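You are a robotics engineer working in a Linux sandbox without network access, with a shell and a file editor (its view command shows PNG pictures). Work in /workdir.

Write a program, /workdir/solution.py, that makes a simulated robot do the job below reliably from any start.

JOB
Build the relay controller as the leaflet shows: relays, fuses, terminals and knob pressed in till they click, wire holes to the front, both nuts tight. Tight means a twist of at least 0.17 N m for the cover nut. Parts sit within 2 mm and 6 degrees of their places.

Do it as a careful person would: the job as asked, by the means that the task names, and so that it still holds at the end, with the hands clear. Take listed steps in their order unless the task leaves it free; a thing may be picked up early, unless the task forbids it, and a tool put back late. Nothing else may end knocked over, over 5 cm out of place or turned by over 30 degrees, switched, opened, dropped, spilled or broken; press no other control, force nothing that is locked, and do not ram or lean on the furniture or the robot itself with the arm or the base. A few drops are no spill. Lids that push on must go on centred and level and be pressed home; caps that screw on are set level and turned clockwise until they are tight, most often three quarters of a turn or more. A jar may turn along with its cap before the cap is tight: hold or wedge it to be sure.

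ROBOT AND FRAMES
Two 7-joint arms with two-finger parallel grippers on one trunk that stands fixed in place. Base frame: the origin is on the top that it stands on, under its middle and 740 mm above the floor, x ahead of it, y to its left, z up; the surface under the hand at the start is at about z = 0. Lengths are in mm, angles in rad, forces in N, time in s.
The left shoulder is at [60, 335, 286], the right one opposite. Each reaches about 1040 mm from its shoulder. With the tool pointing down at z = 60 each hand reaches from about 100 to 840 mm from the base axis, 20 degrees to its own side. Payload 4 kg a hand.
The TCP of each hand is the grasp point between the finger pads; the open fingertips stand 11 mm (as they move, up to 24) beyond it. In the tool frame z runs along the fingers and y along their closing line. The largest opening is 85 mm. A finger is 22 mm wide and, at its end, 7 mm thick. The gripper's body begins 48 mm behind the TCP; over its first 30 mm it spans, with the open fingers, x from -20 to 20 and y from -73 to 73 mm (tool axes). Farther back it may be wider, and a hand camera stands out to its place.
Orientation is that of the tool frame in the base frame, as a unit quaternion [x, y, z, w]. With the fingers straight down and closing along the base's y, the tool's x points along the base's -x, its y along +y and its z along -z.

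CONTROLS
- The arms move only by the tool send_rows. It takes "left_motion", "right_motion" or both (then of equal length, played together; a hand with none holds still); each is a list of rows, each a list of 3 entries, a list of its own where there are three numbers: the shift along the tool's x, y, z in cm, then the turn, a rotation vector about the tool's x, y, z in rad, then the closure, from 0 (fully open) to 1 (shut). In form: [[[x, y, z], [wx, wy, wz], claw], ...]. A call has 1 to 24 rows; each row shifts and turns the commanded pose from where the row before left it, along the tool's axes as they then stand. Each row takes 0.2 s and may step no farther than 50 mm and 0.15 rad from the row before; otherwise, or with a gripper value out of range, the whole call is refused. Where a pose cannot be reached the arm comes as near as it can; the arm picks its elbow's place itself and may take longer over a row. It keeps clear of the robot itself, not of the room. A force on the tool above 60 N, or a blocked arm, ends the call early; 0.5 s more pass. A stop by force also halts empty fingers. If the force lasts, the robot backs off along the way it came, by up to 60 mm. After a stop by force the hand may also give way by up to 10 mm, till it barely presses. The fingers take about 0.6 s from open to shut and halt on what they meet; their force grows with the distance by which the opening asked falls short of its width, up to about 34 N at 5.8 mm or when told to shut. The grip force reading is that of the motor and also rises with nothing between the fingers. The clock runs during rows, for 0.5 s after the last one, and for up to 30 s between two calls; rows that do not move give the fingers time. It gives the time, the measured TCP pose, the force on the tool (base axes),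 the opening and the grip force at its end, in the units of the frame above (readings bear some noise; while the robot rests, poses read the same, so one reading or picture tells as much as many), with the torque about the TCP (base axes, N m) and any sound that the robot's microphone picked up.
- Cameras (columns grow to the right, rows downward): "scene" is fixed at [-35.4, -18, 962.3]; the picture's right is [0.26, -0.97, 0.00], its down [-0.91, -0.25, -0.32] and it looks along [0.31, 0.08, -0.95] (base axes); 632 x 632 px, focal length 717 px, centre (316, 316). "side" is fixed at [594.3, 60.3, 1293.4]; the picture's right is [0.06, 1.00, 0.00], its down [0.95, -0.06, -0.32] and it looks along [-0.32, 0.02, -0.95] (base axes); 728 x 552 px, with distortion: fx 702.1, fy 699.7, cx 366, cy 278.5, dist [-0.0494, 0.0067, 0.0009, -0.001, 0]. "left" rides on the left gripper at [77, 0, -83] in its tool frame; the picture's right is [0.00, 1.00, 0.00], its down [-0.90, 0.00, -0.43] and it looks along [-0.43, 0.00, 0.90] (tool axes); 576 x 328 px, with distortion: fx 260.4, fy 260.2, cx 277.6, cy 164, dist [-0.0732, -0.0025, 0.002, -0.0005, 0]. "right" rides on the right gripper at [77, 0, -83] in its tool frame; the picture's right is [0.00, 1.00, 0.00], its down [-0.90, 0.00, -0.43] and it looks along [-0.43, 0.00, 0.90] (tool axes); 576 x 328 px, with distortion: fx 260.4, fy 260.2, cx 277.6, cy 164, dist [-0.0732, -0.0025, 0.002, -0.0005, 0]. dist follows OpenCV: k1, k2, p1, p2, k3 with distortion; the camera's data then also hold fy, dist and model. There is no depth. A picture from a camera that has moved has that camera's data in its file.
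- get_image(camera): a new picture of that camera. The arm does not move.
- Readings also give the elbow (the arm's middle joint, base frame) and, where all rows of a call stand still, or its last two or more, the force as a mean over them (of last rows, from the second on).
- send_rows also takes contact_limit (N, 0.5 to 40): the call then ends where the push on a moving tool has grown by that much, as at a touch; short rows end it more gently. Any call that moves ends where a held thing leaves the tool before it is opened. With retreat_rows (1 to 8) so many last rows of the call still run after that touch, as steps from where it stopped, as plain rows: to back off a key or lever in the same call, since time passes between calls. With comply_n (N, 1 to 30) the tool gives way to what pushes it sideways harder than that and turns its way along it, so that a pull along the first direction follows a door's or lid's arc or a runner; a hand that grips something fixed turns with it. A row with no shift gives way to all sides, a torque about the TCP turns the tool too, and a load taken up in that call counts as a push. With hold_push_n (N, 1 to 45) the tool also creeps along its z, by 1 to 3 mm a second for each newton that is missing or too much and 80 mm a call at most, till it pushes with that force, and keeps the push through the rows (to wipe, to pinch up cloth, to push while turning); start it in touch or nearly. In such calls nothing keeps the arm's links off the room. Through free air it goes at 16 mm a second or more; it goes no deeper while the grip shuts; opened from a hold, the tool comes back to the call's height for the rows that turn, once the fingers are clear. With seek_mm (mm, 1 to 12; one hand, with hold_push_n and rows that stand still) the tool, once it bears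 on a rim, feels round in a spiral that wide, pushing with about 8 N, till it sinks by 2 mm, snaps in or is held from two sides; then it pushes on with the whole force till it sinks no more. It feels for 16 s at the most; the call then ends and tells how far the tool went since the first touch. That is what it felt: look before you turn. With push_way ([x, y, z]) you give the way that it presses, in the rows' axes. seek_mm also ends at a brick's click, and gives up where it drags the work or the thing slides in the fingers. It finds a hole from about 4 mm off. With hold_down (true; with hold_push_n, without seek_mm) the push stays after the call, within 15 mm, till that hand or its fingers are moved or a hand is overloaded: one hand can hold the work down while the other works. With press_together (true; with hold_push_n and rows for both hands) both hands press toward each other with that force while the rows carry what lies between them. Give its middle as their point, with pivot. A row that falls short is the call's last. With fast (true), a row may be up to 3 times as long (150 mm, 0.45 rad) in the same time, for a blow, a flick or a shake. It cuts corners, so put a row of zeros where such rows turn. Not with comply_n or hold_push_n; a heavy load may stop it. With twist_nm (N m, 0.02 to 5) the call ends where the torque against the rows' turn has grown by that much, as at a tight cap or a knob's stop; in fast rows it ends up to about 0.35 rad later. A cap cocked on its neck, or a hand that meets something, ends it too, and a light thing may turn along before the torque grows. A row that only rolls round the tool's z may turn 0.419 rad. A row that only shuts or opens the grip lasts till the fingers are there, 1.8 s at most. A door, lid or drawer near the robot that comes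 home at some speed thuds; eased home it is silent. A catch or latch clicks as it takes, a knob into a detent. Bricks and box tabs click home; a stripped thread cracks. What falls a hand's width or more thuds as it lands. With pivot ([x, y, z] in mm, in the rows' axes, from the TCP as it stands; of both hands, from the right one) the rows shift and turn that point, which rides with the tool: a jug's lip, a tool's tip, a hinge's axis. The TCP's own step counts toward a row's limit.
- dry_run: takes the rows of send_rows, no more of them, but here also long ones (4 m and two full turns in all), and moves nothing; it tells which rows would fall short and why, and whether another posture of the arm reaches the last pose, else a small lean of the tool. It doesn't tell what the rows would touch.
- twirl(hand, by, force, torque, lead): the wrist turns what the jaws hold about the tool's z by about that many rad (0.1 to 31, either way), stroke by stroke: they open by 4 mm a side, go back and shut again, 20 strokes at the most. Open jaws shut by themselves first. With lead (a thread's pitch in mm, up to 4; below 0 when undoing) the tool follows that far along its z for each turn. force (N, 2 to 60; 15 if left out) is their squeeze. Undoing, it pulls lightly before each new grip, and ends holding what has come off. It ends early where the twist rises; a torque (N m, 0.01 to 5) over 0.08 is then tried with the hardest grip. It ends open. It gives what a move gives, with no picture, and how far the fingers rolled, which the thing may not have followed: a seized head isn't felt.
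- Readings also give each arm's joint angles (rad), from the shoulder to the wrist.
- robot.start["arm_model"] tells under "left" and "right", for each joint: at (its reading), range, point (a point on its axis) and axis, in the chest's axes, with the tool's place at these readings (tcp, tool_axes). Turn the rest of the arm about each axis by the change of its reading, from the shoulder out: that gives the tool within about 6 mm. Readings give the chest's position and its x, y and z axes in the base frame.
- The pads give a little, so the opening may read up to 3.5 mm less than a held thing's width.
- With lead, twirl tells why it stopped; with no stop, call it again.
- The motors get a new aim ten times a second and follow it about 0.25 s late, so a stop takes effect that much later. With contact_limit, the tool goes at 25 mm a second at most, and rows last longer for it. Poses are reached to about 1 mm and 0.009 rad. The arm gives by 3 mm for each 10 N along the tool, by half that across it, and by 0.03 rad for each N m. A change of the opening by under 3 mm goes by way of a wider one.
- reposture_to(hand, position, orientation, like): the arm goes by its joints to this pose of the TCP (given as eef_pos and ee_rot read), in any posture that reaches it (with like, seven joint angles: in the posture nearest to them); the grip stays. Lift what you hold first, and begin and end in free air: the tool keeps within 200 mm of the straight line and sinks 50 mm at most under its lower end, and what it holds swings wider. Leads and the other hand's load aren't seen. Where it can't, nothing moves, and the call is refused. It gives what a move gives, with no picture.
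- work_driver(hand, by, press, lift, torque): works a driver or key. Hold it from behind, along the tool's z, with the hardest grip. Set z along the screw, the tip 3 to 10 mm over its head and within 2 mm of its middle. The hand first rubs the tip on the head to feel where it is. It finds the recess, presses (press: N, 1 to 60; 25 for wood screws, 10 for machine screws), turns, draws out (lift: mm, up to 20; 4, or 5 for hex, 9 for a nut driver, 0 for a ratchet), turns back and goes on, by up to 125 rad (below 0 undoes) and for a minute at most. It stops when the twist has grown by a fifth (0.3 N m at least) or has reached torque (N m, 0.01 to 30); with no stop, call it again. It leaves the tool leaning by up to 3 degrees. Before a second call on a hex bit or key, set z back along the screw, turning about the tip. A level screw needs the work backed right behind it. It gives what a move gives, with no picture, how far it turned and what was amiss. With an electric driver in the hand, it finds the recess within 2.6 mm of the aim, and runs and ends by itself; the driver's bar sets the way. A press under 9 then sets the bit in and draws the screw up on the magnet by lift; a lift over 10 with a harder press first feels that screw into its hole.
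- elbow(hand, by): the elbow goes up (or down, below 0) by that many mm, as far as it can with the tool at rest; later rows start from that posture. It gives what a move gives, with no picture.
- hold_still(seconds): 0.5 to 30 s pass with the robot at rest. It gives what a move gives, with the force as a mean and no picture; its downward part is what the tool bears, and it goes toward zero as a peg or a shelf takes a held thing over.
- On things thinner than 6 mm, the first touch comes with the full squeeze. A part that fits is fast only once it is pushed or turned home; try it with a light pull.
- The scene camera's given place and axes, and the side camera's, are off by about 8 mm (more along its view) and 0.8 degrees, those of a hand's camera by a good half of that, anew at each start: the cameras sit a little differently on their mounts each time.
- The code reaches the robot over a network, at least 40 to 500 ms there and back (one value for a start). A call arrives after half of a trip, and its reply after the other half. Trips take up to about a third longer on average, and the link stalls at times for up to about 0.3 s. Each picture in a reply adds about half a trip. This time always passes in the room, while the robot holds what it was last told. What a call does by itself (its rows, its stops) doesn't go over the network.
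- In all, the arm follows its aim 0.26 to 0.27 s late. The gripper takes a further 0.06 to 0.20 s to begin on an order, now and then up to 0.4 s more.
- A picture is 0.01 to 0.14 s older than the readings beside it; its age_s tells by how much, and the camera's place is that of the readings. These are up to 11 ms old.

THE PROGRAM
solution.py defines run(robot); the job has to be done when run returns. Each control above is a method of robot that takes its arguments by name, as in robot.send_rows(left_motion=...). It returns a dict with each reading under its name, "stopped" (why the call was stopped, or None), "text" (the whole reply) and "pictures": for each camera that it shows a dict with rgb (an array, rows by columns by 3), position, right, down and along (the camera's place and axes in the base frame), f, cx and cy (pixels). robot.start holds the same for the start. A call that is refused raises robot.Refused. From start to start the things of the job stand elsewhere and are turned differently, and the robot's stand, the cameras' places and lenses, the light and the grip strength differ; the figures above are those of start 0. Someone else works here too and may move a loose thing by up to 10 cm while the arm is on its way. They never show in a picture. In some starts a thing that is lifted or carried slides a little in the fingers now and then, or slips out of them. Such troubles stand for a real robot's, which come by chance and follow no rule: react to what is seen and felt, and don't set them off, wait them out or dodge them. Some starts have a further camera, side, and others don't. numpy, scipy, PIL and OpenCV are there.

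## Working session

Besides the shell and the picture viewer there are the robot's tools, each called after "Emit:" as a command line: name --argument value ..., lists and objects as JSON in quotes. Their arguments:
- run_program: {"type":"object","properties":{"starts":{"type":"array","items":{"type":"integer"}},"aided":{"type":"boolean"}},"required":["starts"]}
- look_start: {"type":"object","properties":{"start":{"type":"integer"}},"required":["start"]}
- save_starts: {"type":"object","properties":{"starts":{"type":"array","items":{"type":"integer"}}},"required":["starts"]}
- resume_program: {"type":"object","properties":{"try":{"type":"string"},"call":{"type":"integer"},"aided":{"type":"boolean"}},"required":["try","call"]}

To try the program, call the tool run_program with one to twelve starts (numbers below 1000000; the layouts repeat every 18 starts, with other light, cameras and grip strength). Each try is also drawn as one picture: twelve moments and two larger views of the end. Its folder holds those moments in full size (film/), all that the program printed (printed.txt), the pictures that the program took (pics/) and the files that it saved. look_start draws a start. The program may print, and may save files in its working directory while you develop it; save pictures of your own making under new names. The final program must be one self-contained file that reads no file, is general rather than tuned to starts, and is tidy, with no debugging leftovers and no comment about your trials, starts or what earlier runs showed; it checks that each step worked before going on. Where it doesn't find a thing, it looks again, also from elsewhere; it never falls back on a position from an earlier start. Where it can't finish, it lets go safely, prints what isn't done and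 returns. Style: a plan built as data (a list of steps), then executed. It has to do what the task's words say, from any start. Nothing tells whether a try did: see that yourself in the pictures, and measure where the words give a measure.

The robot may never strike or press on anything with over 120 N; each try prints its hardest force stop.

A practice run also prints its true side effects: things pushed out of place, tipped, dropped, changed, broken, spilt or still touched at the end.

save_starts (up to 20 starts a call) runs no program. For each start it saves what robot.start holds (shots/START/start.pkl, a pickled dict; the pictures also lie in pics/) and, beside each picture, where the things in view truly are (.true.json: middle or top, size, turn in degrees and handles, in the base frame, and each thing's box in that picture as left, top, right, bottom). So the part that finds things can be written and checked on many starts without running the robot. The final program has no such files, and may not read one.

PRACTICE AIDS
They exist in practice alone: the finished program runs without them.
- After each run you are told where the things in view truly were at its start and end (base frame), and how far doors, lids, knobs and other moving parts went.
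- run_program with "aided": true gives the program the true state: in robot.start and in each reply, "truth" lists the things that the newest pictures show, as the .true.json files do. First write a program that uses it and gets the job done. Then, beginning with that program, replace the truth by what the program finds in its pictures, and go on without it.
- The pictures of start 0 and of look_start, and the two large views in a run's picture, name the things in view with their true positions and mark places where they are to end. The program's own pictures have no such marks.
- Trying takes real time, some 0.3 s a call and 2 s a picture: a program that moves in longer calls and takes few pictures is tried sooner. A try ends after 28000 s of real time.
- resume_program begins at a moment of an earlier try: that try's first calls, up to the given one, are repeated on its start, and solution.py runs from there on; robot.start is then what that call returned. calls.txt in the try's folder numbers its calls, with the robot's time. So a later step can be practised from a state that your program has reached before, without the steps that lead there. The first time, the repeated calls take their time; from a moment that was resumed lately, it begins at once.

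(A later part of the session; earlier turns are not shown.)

Emit:
run_program --starts '[72,73,74,76,77,78,79,83,85,88]' --aided true

```text
start 72: the program ran to its end; ended at 1559 s after 547 calls; force stops 0; side effects: none; picture: runs/019_start72/film.png
truly, at the start (base frame, mm): spacer middle [473.0, 72.0, 6.0], turned -90.0 degrees; spacer middle [228.0, -83.0, 14.0], turned 159.0 degrees; spacer middle [449.0, -120.0, 14.0], turned 155.0 degrees; spacer middle [171.0, 89.0, 6.0], turned -34.0 degrees; controller board middle [218.0, 265.0, 43.0], turned 60.0 degrees; controller cover middle [396.0, 285.0, 37.0], turned -90.0 degrees; plug-in relay middle [410.0, -85.0, 26.0], turned -90.0 degrees; plug-in relay middle [410.0, -145.0, 26.0], turned -90.0 degrees; plug-in relay middle [410.0, -205.0, 26.0], turned -90.0 degrees; green terminal middle [290.0, -85.0, 25.0], turned -90.0 degrees; green terminal middle [290.0, -145.0, 25.0], turned -90.0 degrees; supply terminal middle [290.0, -205.0, 25.0], turned -90.0 degrees; red fuse middle [350.0, -85.0, 24.0], turned -90.0 degrees; blue fuse middle [350.0, -145.0, 24.0], turned -90.0 degrees; cover nut middle [222.0, 128.0, 15.0], turned -169.0 degrees; cover nut middle [240.0, 36.0, 15.0], turned -90.0 degrees
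truly, at the end (base frame, mm): spacer middle [293.0, 13.0, 22.0], turned 53.0 degrees; spacer middle [365.0, 23.0, 22.0], turned 116.0 degrees; spacer middle [365.0, 127.0, 22.0], turned 151.0 degrees; spacer middle [293.0, 137.0, 22.0], turned -92.0 degrees; controller board middle [329.0, 75.0, 57.0], turned -90.0 degrees; controller cover middle [329.0, 75.0, 45.0], turned -90.0 degrees; plug-in relay middle [329.0, 120.0, 47.0], turned -90.0 degrees; plug-in relay middle [329.0, 93.0, 47.0], turned -89.0 degrees; plug-in relay middle [329.0, 66.0, 47.0], turned -89.0 degrees; green terminal middle [294.0, 49.0, 45.0], turned -90.0 degrees; green terminal middle [294.0, 101.0, 45.0], turned -90.0 degrees; supply terminal middle [364.0, 105.0, 45.0], turned -90.0 degrees; red fuse middle [365.0, 75.0, 45.0], turned -90.0 degrees; blue fuse middle [365.0, 45.0, 45.0], turned -90.0 degrees; cover nut middle [329.0, 7.0, 81.0], turned 166.0 degrees; cover nut middle [328.0, 143.0, 81.0], turned -113.0 degrees
slip on spacer: the spacer cannot be reached

start 73: the program ran to its end; ended at 2261 s after 971 calls; force stops 0; side effects: none; picture: runs/019_start73/film.png
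truly, at the start (base frame, mm): spacer middle [171.0, -41.0, 6.0], turned 8.0 degrees; spacer middle [447.0, -241.0, 14.0], turned -6.0 degrees; spacer middle [454.0, -128.0, 14.0], turned -17.0 degrees; spacer middle [174.0, 156.0, 6.0], turned 103.0 degrees; controller board middle [221.0, 287.0, 43.0], turned 96.0 degrees; controller cover middle [407.0, 317.0, 37.0], turned -91.0 degrees; plug-in relay middle [410.0, -85.0, 26.0], turned -90.0 degrees; plug-in relay middle [410.0, -145.0, 26.0], turned -90.0 degrees; plug-in relay middle [410.0, -205.0, 26.0], turned -90.0 degrees; green terminal middle [290.0, -85.0, 25.0], turned -90.0 degrees; green terminal middle [290.0, -145.0, 25.0], turned -90.0 degrees; supply terminal middle [290.0, -205.0, 25.0], turned -90.0 degrees; red fuse middle [350.0, -85.0, 24.0], turned -90.0 degrees; blue fuse middle [350.0, -145.0, 24.0], turned -90.0 degrees; cover nut middle [240.0, 104.0, 15.0], turned -90.0 degrees; cover nut middle [240.0, 36.0, 15.0], turned -90.0 degrees
truly, at the end (base frame, mm): spacer middle [297.0, 133.0, 22.0], turned -20.0 degrees; spacer middle [369.0, 123.0, 22.0], turned -18.0 degrees; spacer middle [295.0, 9.0, 22.0], turned 159.0 degrees; controller board middle [332.0, 71.0, 57.0], turned -90.0 degrees; controller cover middle [408.0, 318.0, 37.0], turned -92.0 degrees; plug-in relay middle [332.0, 89.0, 47.0], turned -90.0 degrees; plug-in relay middle [332.0, 62.0, 47.0], turned -90.0 degrees; plug-in relay middle [323.0, -333.0, 17.0], turned -70.0 degrees; green terminal middle [291.0, -84.0, 25.0], turned -90.0 degrees; green terminal middle [291.0, -144.0, 25.0], turned -90.0 degrees; supply terminal middle [291.0, -204.0, 25.0], turned -90.0 degrees; red fuse middle [351.0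, -84.0, 24.0], turned -90.0 degrees; blue fuse middle [351.0, -144.0, 24.0], turned -90.0 degrees; cover nut middle [241.0, 105.0, 15.0], turned -90.0 degrees; cover nut middle [241.0, 37.0, 15.0], turned -90.0 degrees; knob middle [371.0, -220.0, 23.0], turned 126.0 degrees
click in relay: the relay has slipped out of the fingers
click in relay: the relay does not go into its place
click in relay: the relay does not go into its place
click in relay: the relay does not go into its place
click in relay: the relay does not go into its place
click in relay: the relay does not go into its place
click in relay: the relay does not go into its place
click in relay: the relay does not go into its place
click in relay: the relay does not go into its place
Not done from 7

start 74: the program ran to its end; ended at 1364 s after 540 calls; force stops 0; side effects: none; picture: runs/019_start74/film.png
truly, at the start (base frame, mm): spacer middle [410.0, -25.0, 14.0], turned 78.0 degrees; spacer middle [179.0, -167.0, 6.0], turned 143.0 degrees; spacer middle [471.0, -342.0, 6.0], turned 89.0 degrees; spacer middle [283.0, 82.0, 14.0], turned -28.0 degrees; controller board middle [204.0, 240.0, 41.0], turned -175.0 degrees; controller cover middle [396.0, 185.0, 37.0], turned -90.0 degrees; plug-in relay middle [410.0, -185.0, 26.0], turned -90.0 degrees; plug-in relay middle [410.0, -245.0, 26.0], turned -90.0 degrees; plug-in relay middle [410.0, -305.0, 26.0], turned -90.0 degrees; green terminal middle [290.0, -185.0, 25.0], turned -90.0 degrees; green terminal middle [290.0, -245.0, 25.0], turned -90.0 degrees; supply terminal middle [290.0, -305.0, 25.0], turned -90.0 degrees; red fuse middle [350.0, -185.0, 24.0], turned -90.0 degrees; blue fuse middle [350.0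, -245.0, 24.0], turned -90.0 degrees; cover nut middle [229.0, 83.0, 15.0], turned 44.0 degrees; cover nut middle [240.0, -64.0, 15.0], turned -90.0 degrees
truly, at the end (base frame, mm): spacer middle [365.0, 23.0, 22.0], turned 82.0 degrees; spacer middle [294.0, -92.0, 22.0], turned 31.0 degrees; spacer middle [292.0, 32.0, 22.0], turned 157.0 degrees; spacer middle [366.0, -81.0, 22.0], turned -56.0 degrees; controller board middle [330.0, -30.0, 57.0], turned -89.0 degrees; controller cover middle [330.0, -29.0, 45.0], turned -89.0 degrees; plug-in relay middle [329.0, 15.0, 47.0], turned -89.0 degrees; plug-in relay middle [329.0, -12.0, 47.0], turned -90.0 degrees; plug-in relay middle [330.0, -39.0, 47.0], turned -90.0 degrees; green terminal middle [295.0, -56.0, 45.0], turned -90.0 degrees; green terminal middle [294.0, -4.0, 45.0], turned -89.0 degrees; supply terminal middle [364.0, 1.0, 45.0], turned -90.0 degrees; red fuse middle [366.0, -29.0, 45.0], turned -90.0 degrees; blue fuse middle [366.0, -59.0, 45.0], turned -90.0 degrees; cover nut middle [330.0, -97.0, 81.0], turned 19.0 degrees; cover nut middle [328.0, 39.0, 81.0], turned -112.0 degrees
slip on spacer: the spacer has slipped out of the fingers
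lower over studs board: the board cannot be fitted the way it is held

start 76: the program ran to its end; ended at 1088 s after 464 calls; force stops 0; side effects: none; picture: runs/019_start76/film.png
truly, at the start (base frame, mm): spacer middle [406.0, 182.0, 14.0], turned -132.0 degrees; spacer middle [601.0, -182.0, 6.0], turned 31.0 degrees; spacer middle [156.0, 131.0, 6.0], turned -145.0 degrees; spacer middle [451.0, -129.0, 14.0], turned -61.0 degrees; controller board middle [236.0, 338.0, 45.0], turned -77.0 degrees; controller cover middle [401.0, 378.0, 37.0], turned 124.0 degrees; plug-in relay middle [410.0, -85.0, 26.0], turned -90.0 degrees; plug-in relay middle [410.0, -145.0, 26.0], turned -90.0 degrees; plug-in relay middle [410.0, -205.0, 26.0], turned -90.0 degrees; green terminal middle [290.0, -85.0, 25.0], turned -90.0 degrees; green terminal middle [235.0, -141.0, 15.0], turned 95.0 degrees; supply terminal middle [290.0, -205.0, 25.0], turned -90.0 degrees; red fuse middle [350.0, -85.0, 24.0], turned -90.0 degrees; blue fuse middle [350.0, -145.0, 24.0], turned -90.0 degrees; cover nut middle [233.0, 171.0, 15.0], turned 58.0 degrees; cover nut middle [240.0, 36.0, 15.0], turned -90.0 degrees
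truly, at the end (base frame, mm): spacer middle [359.0, 30.0, 22.0], turned -178.0 degrees; spacer middle [286.0, 143.0, 34.0], turned 31.0 degrees; spacer middle [358.0, 134.0, 22.0], turned -120.0 degrees; spacer middle [286.0, 143.0, 22.0], turned -91.0 degrees; controller board middle [236.0, 338.0, 45.0], turned -77.0 degrees; controller cover middle [401.0, 378.0, 37.0], turned 124.0 degrees; plug-in relay middle [410.0, -85.0, 26.0], turned -90.0 degrees; plug-in relay middle [410.0, -145.0, 26.0], turned -90.0 degrees; plug-in relay middle [410.0, -205.0, 26.0], turned -90.0 degrees; green terminal middle [290.0, -85.0, 25.0], turned -90.0 degrees; green terminal middle [235.0, -141.0, 15.0], turned 95.0 degrees; supply terminal middle [290.0, -205.0, 25.0], turned -90.0 degrees; red fuse middle [350.0, -85.0, 24.0], turned -90.0 degrees; blue fuse middle [350.0, -145.0, 24.0], turned -90.0 degrees; cover nut middle [233.0, 171.0, 15.0], turned 58.0 degrees; cover nut middle [240.0, 36.0, 15.0], turned -90.0 degrees
slip on spacer: the spacer has slipped out of the fingers
slip on spacer: no spacer is in sight
slip on spacer: no spacer is in sight
slip on spacer: no spacer is in sight
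slip on spacer: no spacer is in sight
slip on spacer: no spacer is in sight
slip on spacer: the spacer is no longer where it was
slip on spacer: no spacer is in sight
slip on spacer: no spacer is in sight
Not done from 3

start 77: the program ran to its end; ended at 2803 s after 1230 calls; force stops 0; side effects: none; picture: runs/019_start77/film.png
truly, at the start (base frame, mm): spacer middle [204.0, -21.0, 6.0], turned -22.0 degrees; spacer middle [280.0, 216.0, 14.0], turned -109.0 degrees; spacer middle [240.0, -57.0, 14.0], turned 84.0 degrees; spacer middle [160.0, -103.0, 6.0], turned -73.0 degrees; controller board middle [204.0, 361.0, 39.0], turned -89.0 degrees; controller cover middle [424.0, 282.0, 37.0], turned -84.0 degrees; plug-in relay middle [410.0, -85.0, 26.0], turned -90.0 degrees; plug-in relay middle [410.0, -145.0, 26.0], turned -90.0 degrees; plug-in relay middle [410.0, -205.0, 26.0], turned -90.0 degrees; green terminal middle [290.0, -85.0, 25.0], turned -90.0 degrees; green terminal middle [290.0, -145.0, 25.0], turned -90.0 degrees; supply terminal middle [290.0, -205.0, 25.0], turned -90.0 degrees; red fuse middle [350.0, -85.0, 24.0], turned -90.0 degrees; blue fuse middle [353.0, -135.0, 19.0], turned 13.0 degrees; cover nut middle [240.0, 104.0, 15.0], turned -90.0 degrees; cover nut middle [240.0, 36.0, 15.0], turned -90.0 degrees
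truly, at the end (base frame, mm): spacer middle [294.0, 133.0, 22.0], turned -29.0 degrees; spacer middle [295.0, 8.0, 22.0], turned 6.0 degrees; spacer middle [367.0, 122.0, 22.0], turned 87.0 degrees; spacer middle [367.0, 18.0, 22.0], turned -135.0 degrees; controller board middle [331.0, 70.0, 57.0], turned -90.0 degrees; controller cover middle [394.0, 224.0, 48.0], turned -85.0 degrees; plug-in relay middle [331.0, 88.0, 47.0], turned -91.0 degrees; plug-in relay middle [331.0, 115.0, 47.0], turned -90.0 degrees; plug-in relay middle [331.0, 61.0, 47.0], turned -91.0 degrees; green terminal middle [296.0, 44.0, 45.0], turned -90.0 degrees; green terminal middle [296.0, 96.0, 45.0], turned -90.0 degrees; supply terminal middle [366.0, 100.0, 45.0], turned -90.0 degrees; red fuse middle [367.0, 70.0, 45.0], turned -90.0 degrees; blue fuse middle [367.0, 40.0, 45.0], turned 90.0 degrees; cover nut middle [240.0, 104.0, 15.0], turned -90.0 degrees; cover nut middle [240.0, 36.0, 15.0], turned -90.0 degrees
slip on spacer: the spacer has slipped out of the fingers
lower over studs board: no grip on the board is free
lower over studs board: no grip on the board is free
lower over studs board: no grip on the board is free
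lower over studs board: the board has slipped out of the fingers
click in blue fuse: the blue fuse has slipped out of the fingers
click in green terminal: the green terminal has slipped out of the fingers
click in green terminal: the green terminal cannot be reached
click in green terminal: the green terminal cannot be reached
lower over studs cover: the cover has slipped out of the fingers
lower over studs cover: the cover is no longer where it was
lower over studs cover: the cover is no longer where it was
lower over studs cover: no cover is in sight
lower over studs cover: no cover is in sight
lower over studs cover: no cover is in sight
lower over studs cover: no cover is in sight
lower over studs cover: the cover is no longer where it was
Not done from 13

start 78: the program ran to its end; ended at 1310 s after 505 calls; force stops 0; side effects: none; picture: runs/019_start78/film.png
truly, at the start (base frame, mm): spacer middle [310.0, 199.0, 14.0], turned 150.0 degrees; spacer middle [155.0, -125.0, 6.0], turned -154.0 degrees; spacer middle [179.0, 81.0, 6.0], turned -109.0 degrees; spacer middle [269.0, -395.0, 6.0], turned 83.0 degrees; controller board middle [182.0, 196.0, 37.0], turned 125.0 degrees; controller cover middle [418.0, 225.0, 37.0], turned -85.0 degrees; plug-in relay middle [410.0, -185.0, 26.0], turned -90.0 degrees; plug-in relay middle [410.0, -245.0, 26.0], turned -90.0 degrees; plug-in relay middle [410.0, -305.0, 26.0], turned -90.0 degrees; green terminal middle [290.0, -185.0, 25.0], turned -90.0 degrees; green terminal middle [290.0, -245.0, 25.0], turned -90.0 degrees; supply terminal middle [290.0, -305.0, 25.0], turned -90.0 degrees; red fuse middle [350.0, -185.0, 24.0], turned -90.0 degrees; blue fuse middle [350.0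, -245.0, 24.0], turned -90.0 degrees; cover nut middle [232.0, 73.0, 15.0], turned 15.0 degrees; cover nut middle [224.0, -83.0, 15.0], turned 118.0 degrees
truly, at the end (base frame, mm): spacer middle [367.0, 23.0, 22.0], turned -177.0 degrees; spacer middle [294.0, 33.0, 22.0], turned -99.0 degrees; spacer middle [367.0, -82.0, 22.0], turned -155.0 degrees; spacer middle [295.0, -91.0, 22.0], turned -148.0 degrees; controller board middle [330.0, -30.0, 57.0], turned -90.0 degrees; controller cover middle [331.0, -30.0, 45.0], turned -90.0 degrees; plug-in relay middle [330.0, 15.0, 47.0], turned -90.0 degrees; plug-in relay middle [330.0, -39.0, 47.0], turned -90.0 degrees; plug-in relay middle [330.0, -12.0, 47.0], turned -90.0 degrees; green terminal middle [295.0, -4.0, 45.0], turned -90.0 degrees; green terminal middle [295.0, -56.0, 45.0], turned -90.0 degrees; supply terminal middle [365.0, 0.0, 45.0], turned -89.0 degrees; red fuse middle [366.0, -30.0, 45.0], turned -90.0 degrees; blue fuse middle [366.0, -60.0, 45.0], turned -90.0 degrees; cover nut middle [331.0, -98.0, 81.0], turned -6.0 degrees; cover nut middle [330.0, 38.0, 81.0], turned 97.0 degrees
slip on spacer: the spacer is no longer where it was
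lower over studs cover: the cover has slipped out of the fingers

start 79: the program ran to its end; ended at 1671 s after 589 calls; force stops 0; side effects: none; picture: runs/019_start79/film.png
truly, at the start (base frame, mm): spacer middle [463.0, -104.0, 14.0], turned 90.0 degrees; spacer middle [449.0, -149.0, 14.0], turned 167.0 degrees; spacer middle [221.0, 90.0, 14.0], turned 61.0 degrees; spacer middle [486.0, 7.0, 6.0], turned -9.0 degrees; controller board middle [249.0, 427.0, 45.0], turned -12.0 degrees; controller cover middle [396.0, 385.0, 37.0], turned -90.0 degrees; plug-in relay middle [410.0, 15.0, 26.0], turned -90.0 degrees; plug-in relay middle [410.0, -45.0, 26.0], turned -90.0 degrees; plug-in relay middle [410.0, -105.0, 26.0], turned -90.0 degrees; green terminal middle [290.0, 15.0, 25.0], turned -90.0 degrees; green terminal middle [290.0, -45.0, 25.0], turned -90.0 degrees; supply terminal middle [290.0, -105.0, 25.0], turned -90.0 degrees; red fuse middle [350.0, 15.0, 24.0], turned -90.0 degrees; blue fuse middle [350.0, -45.0, 24.0], turned -90.0 degrees; cover nut middle [244.0, 137.0, 15.0], turned 1.0 degrees; cover nut middle [243.0, 43.0, 15.0], turned 66.0 degrees
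truly, at the end (base frame, mm): spacer middle [372.0, 215.0, 34.0], turned -135.0 degrees; spacer middle [372.0, 215.0, 22.0], turned -102.0 degrees; spacer middle [220.0, 92.0, 14.0], turned 54.0 degrees; spacer middle [487.0, 9.0, 6.0], turned -21.0 degrees; controller board middle [249.0, 427.0, 45.0], turned -12.0 degrees; controller cover middle [396.0, 385.0, 37.0], turned -90.0 degrees; plug-in relay middle [410.0, 15.0, 26.0], turned -90.0 degrees; plug-in relay middle [410.0, -45.0, 26.0], turned -90.0 degrees; plug-in relay middle [410.0, -105.0, 26.0], turned -90.0 degrees; green terminal middle [290.0, 15.0, 25.0], turned -90.0 degrees; green terminal middle [290.0, -45.0, 25.0], turned -90.0 degrees; supply terminal middle [290.0, -105.0, 25.0], turned -90.0 degrees; red fuse middle [350.0, 15.0, 24.0], turned -90.0 degrees; blue fuse middle [350.0, -45.0, 24.0], turned -90.0 degrees; cover nut middle [244.0, 137.0, 15.0], turned 1.0 degrees; cover nut middle [243.0, 43.0, 15.0], turned 66.0 degrees
slip on spacer: the spacer is not seen in its place
slip on spacer: the spacer is not seen in its place
slip on spacer: the spacer is no longer where it was
slip on spacer: the spacer does not go into its place
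slip on spacer: the spacer is no longer where it was
slip on spacer: the spacer does not go into its place
slip on spacer: the spacer is no longer where it was
slip on spacer: the spacer does not go into its place
Not done from 0

start 83: the program ran to its end; ended at 1247 s after 491 calls; force stops 0; side effects: none; picture: runs/019_start83/film.png
truly, at the start (base frame, mm): spacer middle [479.0, 23.0, 6.0], turned 58.0 degrees; spacer middle [478.0, 217.0, 6.0], turned 168.0 degrees; spacer middle [253.0, -126.0, 14.0], turned 24.0 degrees; spacer middle [192.0, 163.0, 6.0], turned -110.0 degrees; controller board middle [210.0, 346.0, 40.0], turned 65.0 degrees; controller cover middle [396.0, 285.0, 37.0], turned -90.0 degrees; plug-in relay middle [410.0, -85.0, 26.0], turned -90.0 degrees; plug-in relay middle [410.0, -145.0, 26.0], turned -90.0 degrees; plug-in relay middle [410.0, -205.0, 26.0], turned -90.0 degrees; green terminal middle [290.0, -85.0, 25.0], turned -90.0 degrees; green terminal middle [290.0, -145.0, 25.0], turned -90.0 degrees; supply terminal middle [290.0, -205.0, 25.0], turned -90.0 degrees; red fuse middle [350.0, -85.0, 24.0], turned -90.0 degrees; blue fuse middle [350.0, -145.0, 24.0], turned -90.0 degrees; cover nut middle [240.0, 104.0, 15.0], turned -90.0 degrees; cover nut middle [240.0, 36.0, 15.0], turned -90.0 degrees
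truly, at the end (base frame, mm): spacer middle [366.0, 18.0, 22.0], turned 90.0 degrees; spacer middle [294.0, 8.0, 22.0], turned -157.0 degrees; spacer middle [366.0, 122.0, 22.0], turned 12.0 degrees; spacer middle [294.0, 132.0, 22.0], turned -116.0 degrees; controller board middle [329.0, 70.0, 57.0], turned -90.0 degrees; controller cover middle [330.0, 70.0, 45.0], turned -90.0 degrees; plug-in relay middle [329.0, 115.0, 47.0], turned -90.0 degrees; plug-in relay middle [329.0, 88.0, 47.0], turned -90.0 degrees; plug-in relay middle [330.0, 61.0, 47.0], turned -90.0 degrees; green terminal middle [294.0, 96.0, 45.0], turned -90.0 degrees; green terminal middle [295.0, 44.0, 45.0], turned -90.0 degrees; supply terminal middle [364.0, 100.0, 45.0], turned -90.0 degrees; red fuse middle [365.0, 70.0, 45.0], turned -90.0 degrees; blue fuse middle [366.0, 40.0, 45.0], turned -90.0 degrees; cover nut middle [329.0, 2.0, 81.0], turned -101.0 degrees; cover nut middle [330.0, 138.0, 81.0], turned -125.0 degrees
lower over studs board: the board cannot be fitted the way it is held

start 85: the program ran to its end; ended at 1667 s after 690 calls; force stops 0; side effects: none; picture: runs/019_start85/film.png
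truly, at the start (base frame, mm): spacer middle [429.0, 326.0, 6.0], turned 16.0 degrees; spacer middle [113.0, 182.0, 6.0], turned 148.0 degrees; spacer middle [313.0, -168.0, 14.0], turned 154.0 degrees; spacer middle [265.0, -163.0, 14.0], turned -43.0 degrees; controller board middle [198.0, 482.0, 40.0], turned 117.0 degrees; controller cover middle [346.0, 385.0, 37.0], turned -90.0 degrees; plug-in relay middle [360.0, 15.0, 26.0], turned -90.0 degrees; plug-in relay middle [360.0, -45.0, 26.0], turned -90.0 degrees; plug-in relay middle [360.0, -105.0, 26.0], turned -90.0 degrees; green terminal middle [240.0, 15.0, 25.0], turned -90.0 degrees; green terminal middle [240.0, -45.0, 25.0], turned -90.0 degrees; supply terminal middle [240.0, -105.0, 25.0], turned -90.0 degrees; red fuse middle [300.0, 15.0, 24.0], turned -90.0 degrees; blue fuse middle [300.0, -45.0, 24.0], turned -90.0 degrees; cover nut middle [190.0, 204.0, 15.0], turned -90.0 degrees; cover nut middle [185.0, 150.0, 15.0], turned -99.0 degrees
truly, at the end (base frame, mm): spacer middle [244.0, 232.0, 22.0], turned 176.0 degrees; spacer middle [244.0, 108.0, 22.0], turned 102.0 degrees; spacer middle [316.0, 118.0, 22.0], turned 134.0 degrees; spacer middle [316.0, 222.0, 22.0], turned 0.0 degrees; controller board middle [280.0, 170.0, 57.0], turned -90.0 degrees; controller cover middle [346.0, 385.0, 37.0], turned -90.0 degrees; plug-in relay middle [280.0, 215.0, 47.0], turned -90.0 degrees; plug-in relay middle [280.0, 188.0, 47.0], turned -90.0 degrees; plug-in relay middle [280.0, 161.0, 47.0], turned -90.0 degrees; green terminal middle [245.0, 195.0, 45.0], turned -91.0 degrees; green terminal middle [245.0, 144.0, 45.0], turned -91.0 degrees; supply terminal middle [207.0, -128.0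, 20.0], turned -90.0 degrees; red fuse middle [316.0, 170.0, 45.0], turned -91.0 degrees; blue fuse middle [316.0, 140.0, 45.0], turned -91.0 degrees; cover nut middle [190.0, 204.0, 15.0], turned -90.0 degrees; cover nut middle [185.0, 150.0, 15.0], turned -99.0 degrees
slip on spacer: the spacer has slipped out of the fingers
lower over studs board: no grip on the board is free
click in supply terminal: the supply terminal has slipped out of the fingers
click in supply terminal: no supply terminal is in sight
click in supply terminal: the supply terminal is no longer where it was
click in supply terminal: the supply terminal is no longer where it was
click in supply terminal: the supply terminal is no longer where it was
click in supply terminal: no supply terminal is in sight
click in supply terminal: the supply terminal is no longer where it was
click in supply terminal: no supply terminal is in sight
Not done from 12

start 88: the program ran to its end; ended at 1265 s after 502 calls; force stops 0; side effects: none; picture: runs/019_start88/film.png
truly, at the start (base frame, mm): spacer middle [183.0, 203.0, 6.0], turned -162.0 degrees; spacer middle [456.0, -99.0, 14.0], turned -174.0 degrees; spacer middle [343.0, 229.0, 14.0], turned -1.0 degrees; spacer middle [477.0, -30.0, 6.0], turned -91.0 degrees; controller board middle [225.0, 368.0, 44.0], turned -136.0 degrees; controller cover middle [404.0, 374.0, 37.0], turned 96.0 degrees; plug-in relay middle [410.0, -35.0, 26.0], turned -90.0 degrees; plug-in relay middle [410.0, -95.0, 26.0], turned -90.0 degrees; plug-in relay middle [410.0, -155.0, 26.0], turned -90.0 degrees; green terminal middle [290.0, -35.0, 25.0], turned -90.0 degrees; green terminal middle [290.0, -95.0, 25.0], turned -90.0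 degrees; supply terminal middle [290.0, -155.0, 25.0], turned -90.0 degrees; red fuse middle [350.0, -35.0, 24.0], turned -90.0 degrees; blue fuse middle [350.0, -95.0, 24.0], turned -90.0 degrees; cover nut middle [228.0, 228.0, 15.0], turned 5.0 degrees; cover nut middle [242.0, 65.0, 15.0], turned -150.0 degrees
truly, at the end (base frame, mm): spacer middle [366.0, 61.0, 22.0], turned 150.0 degrees; spacer middle [370.0, 165.0, 22.0], turned -178.0 degrees; spacer middle [371.0, 165.0, 34.0], turned 11.0 degrees; spacer middle [299.0, 178.0, 22.0], turned 121.0 degrees; controller board middle [225.0, 368.0, 44.0], turned -136.0 degrees; controller cover middle [404.0, 374.0, 37.0], turned 96.0 degrees; plug-in relay middle [410.0, -35.0, 26.0], turned -90.0 degrees; plug-in relay middle [410.0, -95.0, 26.0], turned -90.0 degrees; plug-in relay middle [410.0, -155.0, 26.0], turned -90.0 degrees; green terminal middle [290.0, -35.0, 25.0], turned -90.0 degrees; green terminal middle [290.0, -95.0, 25.0], turned -90.0 degrees; supply terminal middle [290.0, -155.0, 25.0], turned -90.0 degrees; red fuse middle [350.0, -35.0, 24.0], turned -90.0 degrees; blue fuse middle [350.0, -95.0, 24.0], turned -90.0 degrees; cover nut middle [228.0, 228.0, 15.0], turned 5.0 degrees; cover nut middle [242.0, 65.0, 15.0], turned -150.0 degrees
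slip on spacer: the spacer is not seen in its place
slip on spacer: the spacer is no longer where it was
slip on spacer: no spacer is in sight
slip on spacer: no spacer is in sight
slip on spacer: no spacer is in sight
slip on spacer: no spacer is in sight
slip on spacer: no spacer is in sight
slip on spacer: no spacer is in sight
slip on spacer: no spacer is in sight
Not done from 3
```

```bash
cd /workdir; for s in 79 88; do echo "=========== $s"; grep -v "n[0-9]* (\|PIC" runs/019_start$s/log.txt | cut -c1-190 | grep -n "" | sed -n '1,400p' | grep -v ":seen \(relay\|green\|red\|blue\|supp\|nut\|knob\|board\|cover\)\|slab" | head -75; done
```

```text
=========== 79
1:===== 0 spacer (36, 52, 0.0)
2:      truth spacer [463.0, -104.0, 14.0] 90.0 0
3:      truth spacer [449.0, -149.0, 14.0] 167.0 0
4:      truth spacer [221.0, 90.0, 14.0] 61.0 0
5:      truth spacer [486.0, 7.0, 6.0] -9.0 0
8:calibrated right 6 (329.93 170.32 15.80 | yaw -0.3 tilt 0.0) 0.8828524139501899 [-1.96 -4.86 -2.81] [-0.36  0.23  0.64] [0.99 0.36 0.27]
9:calibrated left 6 (329.87 170.20 15.80 | yaw -0.2 tilt 0.0) 0.888480691972468 [1.86 3.67 3.51] [ 0.07 -0.26  0.75] [-0.72 -0.26 -0.13]
15:seen spacer 0.77 [ 449.29 -148.67   14.  ] (449.29 -148.67 8.00 | yaw -0.0 tilt 0.0) 
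18:seen spacer 0.73 [ 462.73 -104.02   14.  ] (462.73 -104.02 8.00 | yaw 0.0 tilt 0.0) 
19:seen spacer 0.72 [220.74  91.39  14.  ] (220.74 91.39 8.00 | yaw -0.0 tilt 0.0) 
26:seen spacer 0.62 [485.27   7.14   6.  ] (485.27 7.14 -0.00 | yaw -0.0 tilt 0.0) 
29:carry True right 2.36 (-0.0 0.0 27.0 | yaw 0.0 tilt 0.0) w12 c1.06 at (449.3 -148.7 35.0 | yaw -60.0 tilt 0.0) to (366.0 222.1 42.8 | yaw -60.2 tilt 0.0)
30:found spacer 0.77 (448.99 -148.45 8.00 | yaw 0.0 tilt 0.0) moved [-0.3   0.23 -0.  ] 
31:carry True right 2.36 (-0.0 0.0 27.0 | yaw 0.0 tilt 0.0) w12 c1.06 at (449.0 -148.4 35.0 | yaw -60.0 tilt 0.0) to (366.0 222.1 42.8 | yaw -60.2 tilt 0.0)
32:load spacer 0.64 swung 0.61 1.2  slide [-0.43  0.1  -0.49] across -0.64 along -0.14 turn [ 0.36  0.17 -0.  ]
33:controller (329.67 170.70 15.80 | yaw -0.3 tilt 0.0) 0.88
34:  short of the seat by [ 0.03  0.34 16.7 ] turned [0.07 0.35 0.07]
35:  short of the seat by [ 6.23 -8.76 -1.3 ] turned [0.41 0.03 0.07]
36:      truth spacer [372.0, 214.0, 22.0] 159.0 0
37:confirm spacer 0.24
38:confirm spacer 0.24
39:confirm spacer 0.13
40:confirm spacer 0.20
41:TROUBLE spacer the spacer is not seen in its place
42:controller (333.72 164.65 15.80 | yaw -3.3 tilt 0.0) 0.82
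43:controller (333.37 164.26 15.80 | yaw -3.7 tilt 0.0) 0.85
44:in place spacer 6 None
58:seen spacer 0.77 [ 462.55 -103.97   14.  ] (462.55 -103.97 8.00 | yaw -0.0 tilt 0.0) 
59:seen spacer 0.74 [486.04   6.83   6.  ] (486.04 6.83 -0.00 | yaw 0.0 tilt 0.0) 
60:seen spacer 0.66 [222.31  91.22  14.  ] (222.31 91.22 8.00 | yaw -0.0 tilt 0.0) 
61:carry True right 2.15 (-0.0 0.0 27.0 | yaw 0.0 tilt 0.0) w12 c1.06 at (462.5 -104.0 35.0 | yaw -90.0 tilt 0.0) to (372.6 213.8 42.8 | yaw -63.7 tilt 0.0)
62:found spacer 0.78 (463.09 -103.49 8.00 | yaw -0.0 tilt 0.0) moved [0.54 0.48 0.  ] 
63:carry True right 2.15 (-0.0 0.0 27.0 | yaw 0.0 tilt 0.0) w12 c1.06 at (463.1 -103.5 35.0 | yaw -90.0 tilt 0.0) to (372.6 213.8 42.8 | yaw -63.7 tilt 0.0)
64:load spacer 0.61 swung 0.61 0.3  slide [-1.02  0.07  1.49] across 0.07 along 1.81 turn [0.31 0.07 0.  ]
65:controller (333.28 164.80 15.80 | yaw -3.9 tilt 0.0) 0.86
66:  short of the seat by [-0.54  0.41 12.  ] turned [ 0.25 -0.02  0.44]
67:  short of the seat by [-0.74 -0.99 11.9 ] turned [ 1.25 -0.38  0.13]
68:      truth spacer [372.0, 214.0, 34.0] 117.0 0
69:confirm spacer 0.29
70:confirm spacer 0.30
71:confirm spacer 0.33
72:confirm spacer 0.29
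73:TROUBLE spacer the spacer is not seen in its place
74:controller (333.69 164.62 15.80 | yaw -3.5 tilt 0.0) 0.84
75:controller (333.50 164.59 15.80 | yaw -3.7 tilt 0.0) 0.85
76:in place spacer 6 ('0.47', array([-0.35, -0.23, 11.88]))
77:search spacer 2756 0.42 (288.09 424.94 33.29 | yaw 2.7 tilt 87.2)
86:seen spacer 0.69 [220.95  90.58  14.  ] (220.95 90.58 8.00 | yaw 0.0 tilt 0.0) 
87:seen spacer 0.69 [485.99   6.58   6.  ] (485.99 6.58 -0.00 | yaw -0.0 tilt 0.0) 
93:seen spacer 0.47 [372.46 213.92  33.68] (372.46 213.92 27.68 | yaw -3.7 tilt 0.0) 
94:seen spacer 0.42 [286.82 419.08  33.59] (288.09 424.94 33.29 | yaw 2.7 tilt 87.2) askew
95:carry True left 2.72 (-3.1 0.0 23.7 | yaw 0.0 tilt 10.0) w12 c0.63 at (373.4 211.1 51.4 | yaw 101.3 tilt 10.0) to (373.4 211.1 39.5 | yaw 101.3 tilt 10.0)
96:search spacer 56 0.41 (369.62 218.43 28.91 | yaw -1.9 tilt 30.9)
97:found spacer 0.41 (369.62 218.43 28.91 | yaw -1.9 tilt 30.9) moved [-1.75  1.58  0.37] askew
98:carry False left 5.67 (-0.0 0.0 27.0 | yaw 0.0 tilt 0.0) w12 c1.06 at (376.2 206.2 52.1 | yaw 88.1 tilt 30.9) to (153.0 -127.0 27.0 | yaw 90.0 tilt 0.0)
99:search spacer 64 0.34 (372.83 214.76 27.13 | yaw 0.2 tilt 5.2)
100:TROUBLE spacer the spacer is no longer where it was
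101:controller (333.67 164.70 15.80 | yaw -3.4 tilt 0.0) 0.84
102:controller (333.30 164.31 15.80 | yaw -3.7 tilt 0.0) 0.84
103:in place spacer 6 None
117:seen spacer 0.69 [485.72   6.9    6.  ] (485.72 6.90 -0.00 | yaw -0.0 tilt 0.0) 
118:seen spacer 0.67 [222.13  90.91  14.  ] (222.13 90.91 8.00 | yaw -0.0 tilt 0.0) 
119:carry True left 2.10 (-0.0 0.0 27.0 | yaw 0.0 tilt 0.0) w12 c1.06 at (485.7 6.9 27.0 | yaw 15.0 tilt 0.0) to (372.6 213.9 42.8 | yaw -3.7 tilt 0.0)
120:found spacer 0.66 (485.93 7.14 -0.00 | yaw 0.0 tilt 0.0) moved [ 0.2   0.24 -0.  ] 
121:carry True left 2.10 (-0.0 0.0 27.0 | yaw 0.0 tilt 0.0) w12 c1.06 at (485.9 7.1 27.0 | yaw 15.0 tilt 0.0) to (372.6 213.9 42.8 | yaw -3.7 tilt 0.0)
122:load spacer 0.38 swung 0.35 -4.5  slide [-0.57  0.08  0.37] across -0.24 along 0.64 turn [ 0.26  0.04 -0.  ]
123:controller (333.25 164.81 15.80 | yaw -4.0 tilt 0.0) 0.90
124:  short of the seat by [ 0.38 -0.22 23.2 ] turned [-0.   -0.11  0.29]
125:  short of the seat by [-2.22  0.48 20.6 ] turned [ 0.11 -0.    0.29]
126:  short of the seat by [-2.32  0.78 19.7 ] turned [-0.12 -0.23 -0.4 ]
127:      truth spacer [373.0, 215.0, 34.0] 110.0 0
128:load spacer 0.35 swung 0.36 -20.5  slide [ 0.23  0.09 -3.57] across -1.93 along -3.01 turn [ 0.26 -0.02  0.  ]
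129:controller (333.53 164.53 15.80 | yaw -3.7 tilt 0.0) 0.90
130:  short of the seat by [ 0.91 -0.   20.1 ] turned [ 0.23 -0.01 -0.07]
131:  short of the seat by [ 0.01 -0.7  19.9 ] turned [ 0.22 -0.24  0.39]
=========== 88
1:===== 0 spacer (36, 52, 0.0)
2:      truth spacer [183.0, 203.0, 6.0] -162.0 0
3:      truth spacer [456.0, -99.0, 14.0] -174.0 0
4:      truth spacer [343.0, 229.0, 14.0] -1.0 0
5:      truth spacer [477.0, -30.0, 6.0] -91.0 90
8:calibrated right 6 (329.88 120.40 15.80 | yaw -0.2 tilt 0.0) 0.878421151232125 [ 0.04 -3.54 -1.71] [-0.53 -0.29  0.4 ] [-1.21  0.6   0.29]
9:calibrated left 6 (330.02 120.05 15.80 | yaw -0.4 tilt 0.0) 0.9107482847849246 [ 5.81  2.68 -1.69] [ 0.17 -0.06  0.58] [ 0.83 -0.48 -0.28]
16:seen spacer 0.78 [455.39 -98.82  14.  ] (455.39 -98.82 8.00 | yaw -0.0 tilt 0.0) 
18:seen spacer 0.73 [343.25 229.31  14.  ] (343.25 229.31 8.00 | yaw -0.0 tilt 0.0) 
22:seen spacer 0.71 [183.32 203.92   6.  ] (183.32 203.92 -0.00 | yaw -0.0 tilt 0.0) 
28:seen spacer 0.57 [475.91 -30.46   6.  ] (481.82 -31.52 6.00 | yaw 169.9 tilt 90.0) 
29:carry True right 2.15 (-0.0 0.0 27.0 | yaw 0.0 tilt 0.0) w12 c1.06 at (455.4 -98.8 35.0 | yaw -0.0 tilt 0.0) to (366.4 171.8 42.8 | yaw -0.4 tilt 0.0)
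30:found spacer 0.77 (455.55 -98.43 8.00 | yaw -0.0 tilt 0.0) moved [0.16 0.4  0.  ] 
31:carry True right 2.15 (-0.0 0.0 27.0 | yaw 0.0 tilt 0.0) w12 c1.06 at (455.6 -98.4 35.0 | yaw -0.0 tilt 0.0) to (366.4 171.8 42.8 | yaw -0.4 tilt 0.0)
32:load spacer 0.43 swung 0.41 -4.4  slide [ 0.75 -0.02 -1.8 ] across -0.47 along -1.89 turn [-0.09 -0.01  0.  ]
33:controller (329.71 120.66 15.80 | yaw -0.2 tilt 0.0) 0.90
34:  short of the seat by [-0.08 -0.14 17.11] turned [ 0.11 -0.34 -0.14]
35:  short of the seat by [ 3.62 -7.64 -1.39] turned [ 0.8  -0.23  0.43]
36:      truth spacer [370.0, 165.0, 22.0] -178.0 0
37:confirm spacer 0.26
38:confirm spacer 0.29
39:confirm spacer 0.29
40:confirm spacer 0.28
41:TROUBLE spacer the spacer is not seen in its place
42:controller (332.53 115.41 15.80 | yaw -2.4 tilt 0.0) 0.73
56:seen spacer 0.73 [342.86 229.87  14.  ] (342.86 229.87 8.00 | yaw -0.0 tilt 0.0) 
57:seen spacer 0.69 [182.85 204.67   6.  ] (182.85 204.67 0.00 | yaw 0.0 tilt 0.0) 
58:seen spacer 0.63 [476.05 -30.1    6.  ] (481.99 -30.94 6.00 | yaw 171.9 tilt 90.0) 
59:seen spacer 0.48 [ 287.4  -107.17   20.  ] (293.40 -107.14 20.00 | yaw -179.7 tilt 90.0) 
60:carry True left 2.30 (3.1 0.0 28.9 | yaw 0.0 tilt 10.0) w12 c1.83 at (342.1 232.8 36.9 | yaw 105.0 tilt 10.0) to (370.0 168.9 44.7 | yaw 102.6 tilt 10.0)
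61:found spacer 0.64 (342.80 228.58 8.00 | yaw 0.0 tilt 0.0) moved [-0.06 -1.29 -0.  ] 
62:carry True left 2.30 (3.1 0.0 28.9 | yaw 0.0 tilt 10.0) w12 c1.83 at (342.0 231.6 36.9 | yaw 105.0 tilt 10.0) to (370.0 168.9 44.7 | yaw 102.6 tilt 10.0)
63:load spacer 0.64 swung 0.65 -2.1  slide [-1.12  0.01  0.81] across -0.49 along 1.29 turn [ 0.06 -0.08 -0.01]
64:controller (331.80 114.70 15.80 | yaw -3.0 tilt 0.0) 0.87
65:  short of the seat by [ 0.5  -0.52 11.29] turned [ 0.24  0.1  -0.24]
66:      truth spacer [371.0, 165.0, 34.0] 11.0 0
67:confirm spacer 0.36
68:STATE 1 call 121 real 970
69:===== 1 spacer (36, -52, 0.0)
70:carry True right 3.79 (-0.0 0.0 27.0 | yaw 0.0 tilt 0.0) w12 c1.06 at (182.8 204.7 27.0 | yaw -90.0 tilt 0.0) to (365.0 60.9 42.8 | yaw -138.0 tilt 0.0)
71:found spacer 0.71 (182.55 203.66 -0.00 | yaw -0.0 tilt 0.0) moved [-0.3  -1.01 -0.  ] 
72:carry True right 3.79 (-0.0 0.0 27.0 | yaw 0.0 tilt 0.0) w12 c1.06 at (182.6 203.7 27.0 | yaw -90.0 tilt 0.0) to (365.0 60.9 42.8 | yaw -138.0 tilt 0.0)
73:load spacer 0.46 swung 0.47 -4.4  slide [-0.39  0.02  0.52] across -0.01 along 0.65 turn [ 0.14 -0.22 -0.  ]
74:controller (332.20 114.97 15.79 | yaw -2.7 tilt 0.0) 0.79
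75:  short of the seat by [0.3  0.07 1.31] turned [ 0.26 -0.02  0.13]
76:      truth spacer [366.0, 61.0, 22.0] 150.0 0
77:confirm spacer 0.51
78:STATE 2 call 144 real 1026
79:===== 2 spacer (-36, 62, 0.0)
80:carry False right None at (476.1 -30.1 6.0 | yaw -90.0 tilt 0.0) to None
81:found spacer 0.56 (470.47 -30.01 6.00 | yaw -1.0 tilt 90.0) moved [ 0.42 -0.02 -0.  ] 
82:carry False right 12.25 (-22.4 0.0 11.7 | yaw 0.0 tilt 58.0) w12 c2.95 at (470.8 -30.0 28.4 | yaw 179.0 tilt 32.0) to (339.9 -286.0 28.4 | yaw -60.0 tilt 32.0)
83:found spacer 0.62 (470.67 -29.64 6.00 | yaw -0.1 tilt 90.0) moved [ 0.2   0.47 -0.  ] 
84:carry False right 12.24 (-22.4 0.0 11.7 | yaw 0.0 tilt 58.0) w12 c2.95 at (471.0 -29.6 28.4 | yaw 179.9 tilt 32.0) to (339.9 -286.0 28.4 | yaw -60.0 tilt 32.0)
85:   #164 r t418 reposture_to (339.9 -285.9 320.1 | yaw -60.0 tilt 32.2) F [-0.4 -0.6 -0.5] w13.2  
86:      truth spacer [337.0, -282.0, 57.0] 29.0 90
87:load spacer 0.39 swung 0.45 2.0  slide [-7.76  0.07  9.47] across -0.17 along 12.24 turn [ 0.05  0.01 -0.09]
88:carry True right 7.39 (-18.6 0.0 22.6 | yaw 0.0 tilt 32.0) w12 c2.87 at (345.3 -295.4 24.6 | yaw -60.0 tilt 58.0) to (282.6 170.0 38.4 | yaw 27.3 tilt 32.0)
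89:      truth spacer [336.0, -281.0, 6.0] 29.0 90
90:found spacer 0.57 (338.95 -285.61 6.00 | yaw 117.5 tilt 90.0) moved [-0.82  0.71  0.  ] 
91:carry True right 7.39 (-18.6 0.0 22.6 | yaw 0.0 tilt 32.0) w12 c2.87 at (343.9 -295.0 24.7 | yaw -62.5 tilt 58.0) to (282.6 170.0 38.4 | yaw 27.3 tilt 32.0)
92:load spacer 0.63 swung 0.64 -2.6  slide [0.52 0.03 0.39] across 0.65 along -0.00 turn [ 0.21 -0.3  -0.13]
93:controller (331.97 115.71 15.79 | yaw -3.0 tilt 0.0) 0.68
94:  short of the seat by [ 0.31 -1.12  5.97] turned [ 0.33 -0.06  0.04]
95:      truth spacer [299.0, 178.0, 22.0] 121.0 180
96:confirm spacer 0.55
97:STATE 3 call 193 real 1244
98:===== 3 spacer (-36, -62, 0.0)
99:carry False right 9.89 (24.0 -0.0 6.0 | yaw 90.0 tilt 90.0) w12 c1.13 at (287.4 -101.0 43.2 | yaw -89.7 tilt 15.0) to (335.4 -280.9 29.2 | yaw -150.0 tilt 15.0)
100:search spacer 8
101:TROUBLE spacer the spacer is no longer where it was
102:controller (332.23 115.31 15.79 | yaw -2.6 tilt 0.0) 0.69
103:controller (332.17 115.04 15.78 | yaw -2.7 tilt 0.0) 0.79
104:in place spacer 6 None
118:TROUBLE spacer no spacer is in sight
```

```bash
cd /workdir; grep -h "^confirm" runs/019*/log.txt | awk '{print $3}' | tr '\n' ' '; grep -c . runs/019*/log.txt; grep -h "^STATE" runs/019_start83/log.txt
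```

```text
0.47 0.53 0.46 0.43 0.51 0.45 0.47 0.35 0.38 0.41 0.54 0.68 0.40 0.58 0.46 0.29 0.42 0.59 0.43 0.46 0.46 0.51 0.47 0.62 0.43 0.24 0.24 0.13 0.20 0.29 0.30 0.33 0.29 0.62 0.33 0.47 0.47 0.43 0.61 0.47 0.50 0.50 0.26 0.29 0.29 0.28 0.36 0.51 0.55 runs/019_start72/log.txt:821
runs/019_start73/log.txt:1410
runs/019_start74/log.txt:825
runs/019_start76/log.txt:672
runs/019_start77/log.txt:1652
runs/019_start78/log.txt:773
runs/019_start79/log.txt:860
runs/019_start83/log.txt:748
runs/019_start85/log.txt:974
runs/019_start88/log.txt:725
STATE 1 call 67 real 563
STATE 2 call 97 real 655
STATE 3 call 117 real 704
STATE 4 call 139 real 756
STATE 5 call 207 real 1010
STATE 6 call 226 real 1072
STATE 7 call 247 real 1149
STATE 8 call 266 real 1210
STATE 9 call 291 real 1300
STATE 10 call 313 real 1375
STATE 11 call 330 real 1443
STATE 12 call 348 real 1512
STATE 13 call 366 real 1593
STATE 14 call 389 real 1654
STATE 15 call 422 real 2307
STATE 16 call 465 real 2904
```

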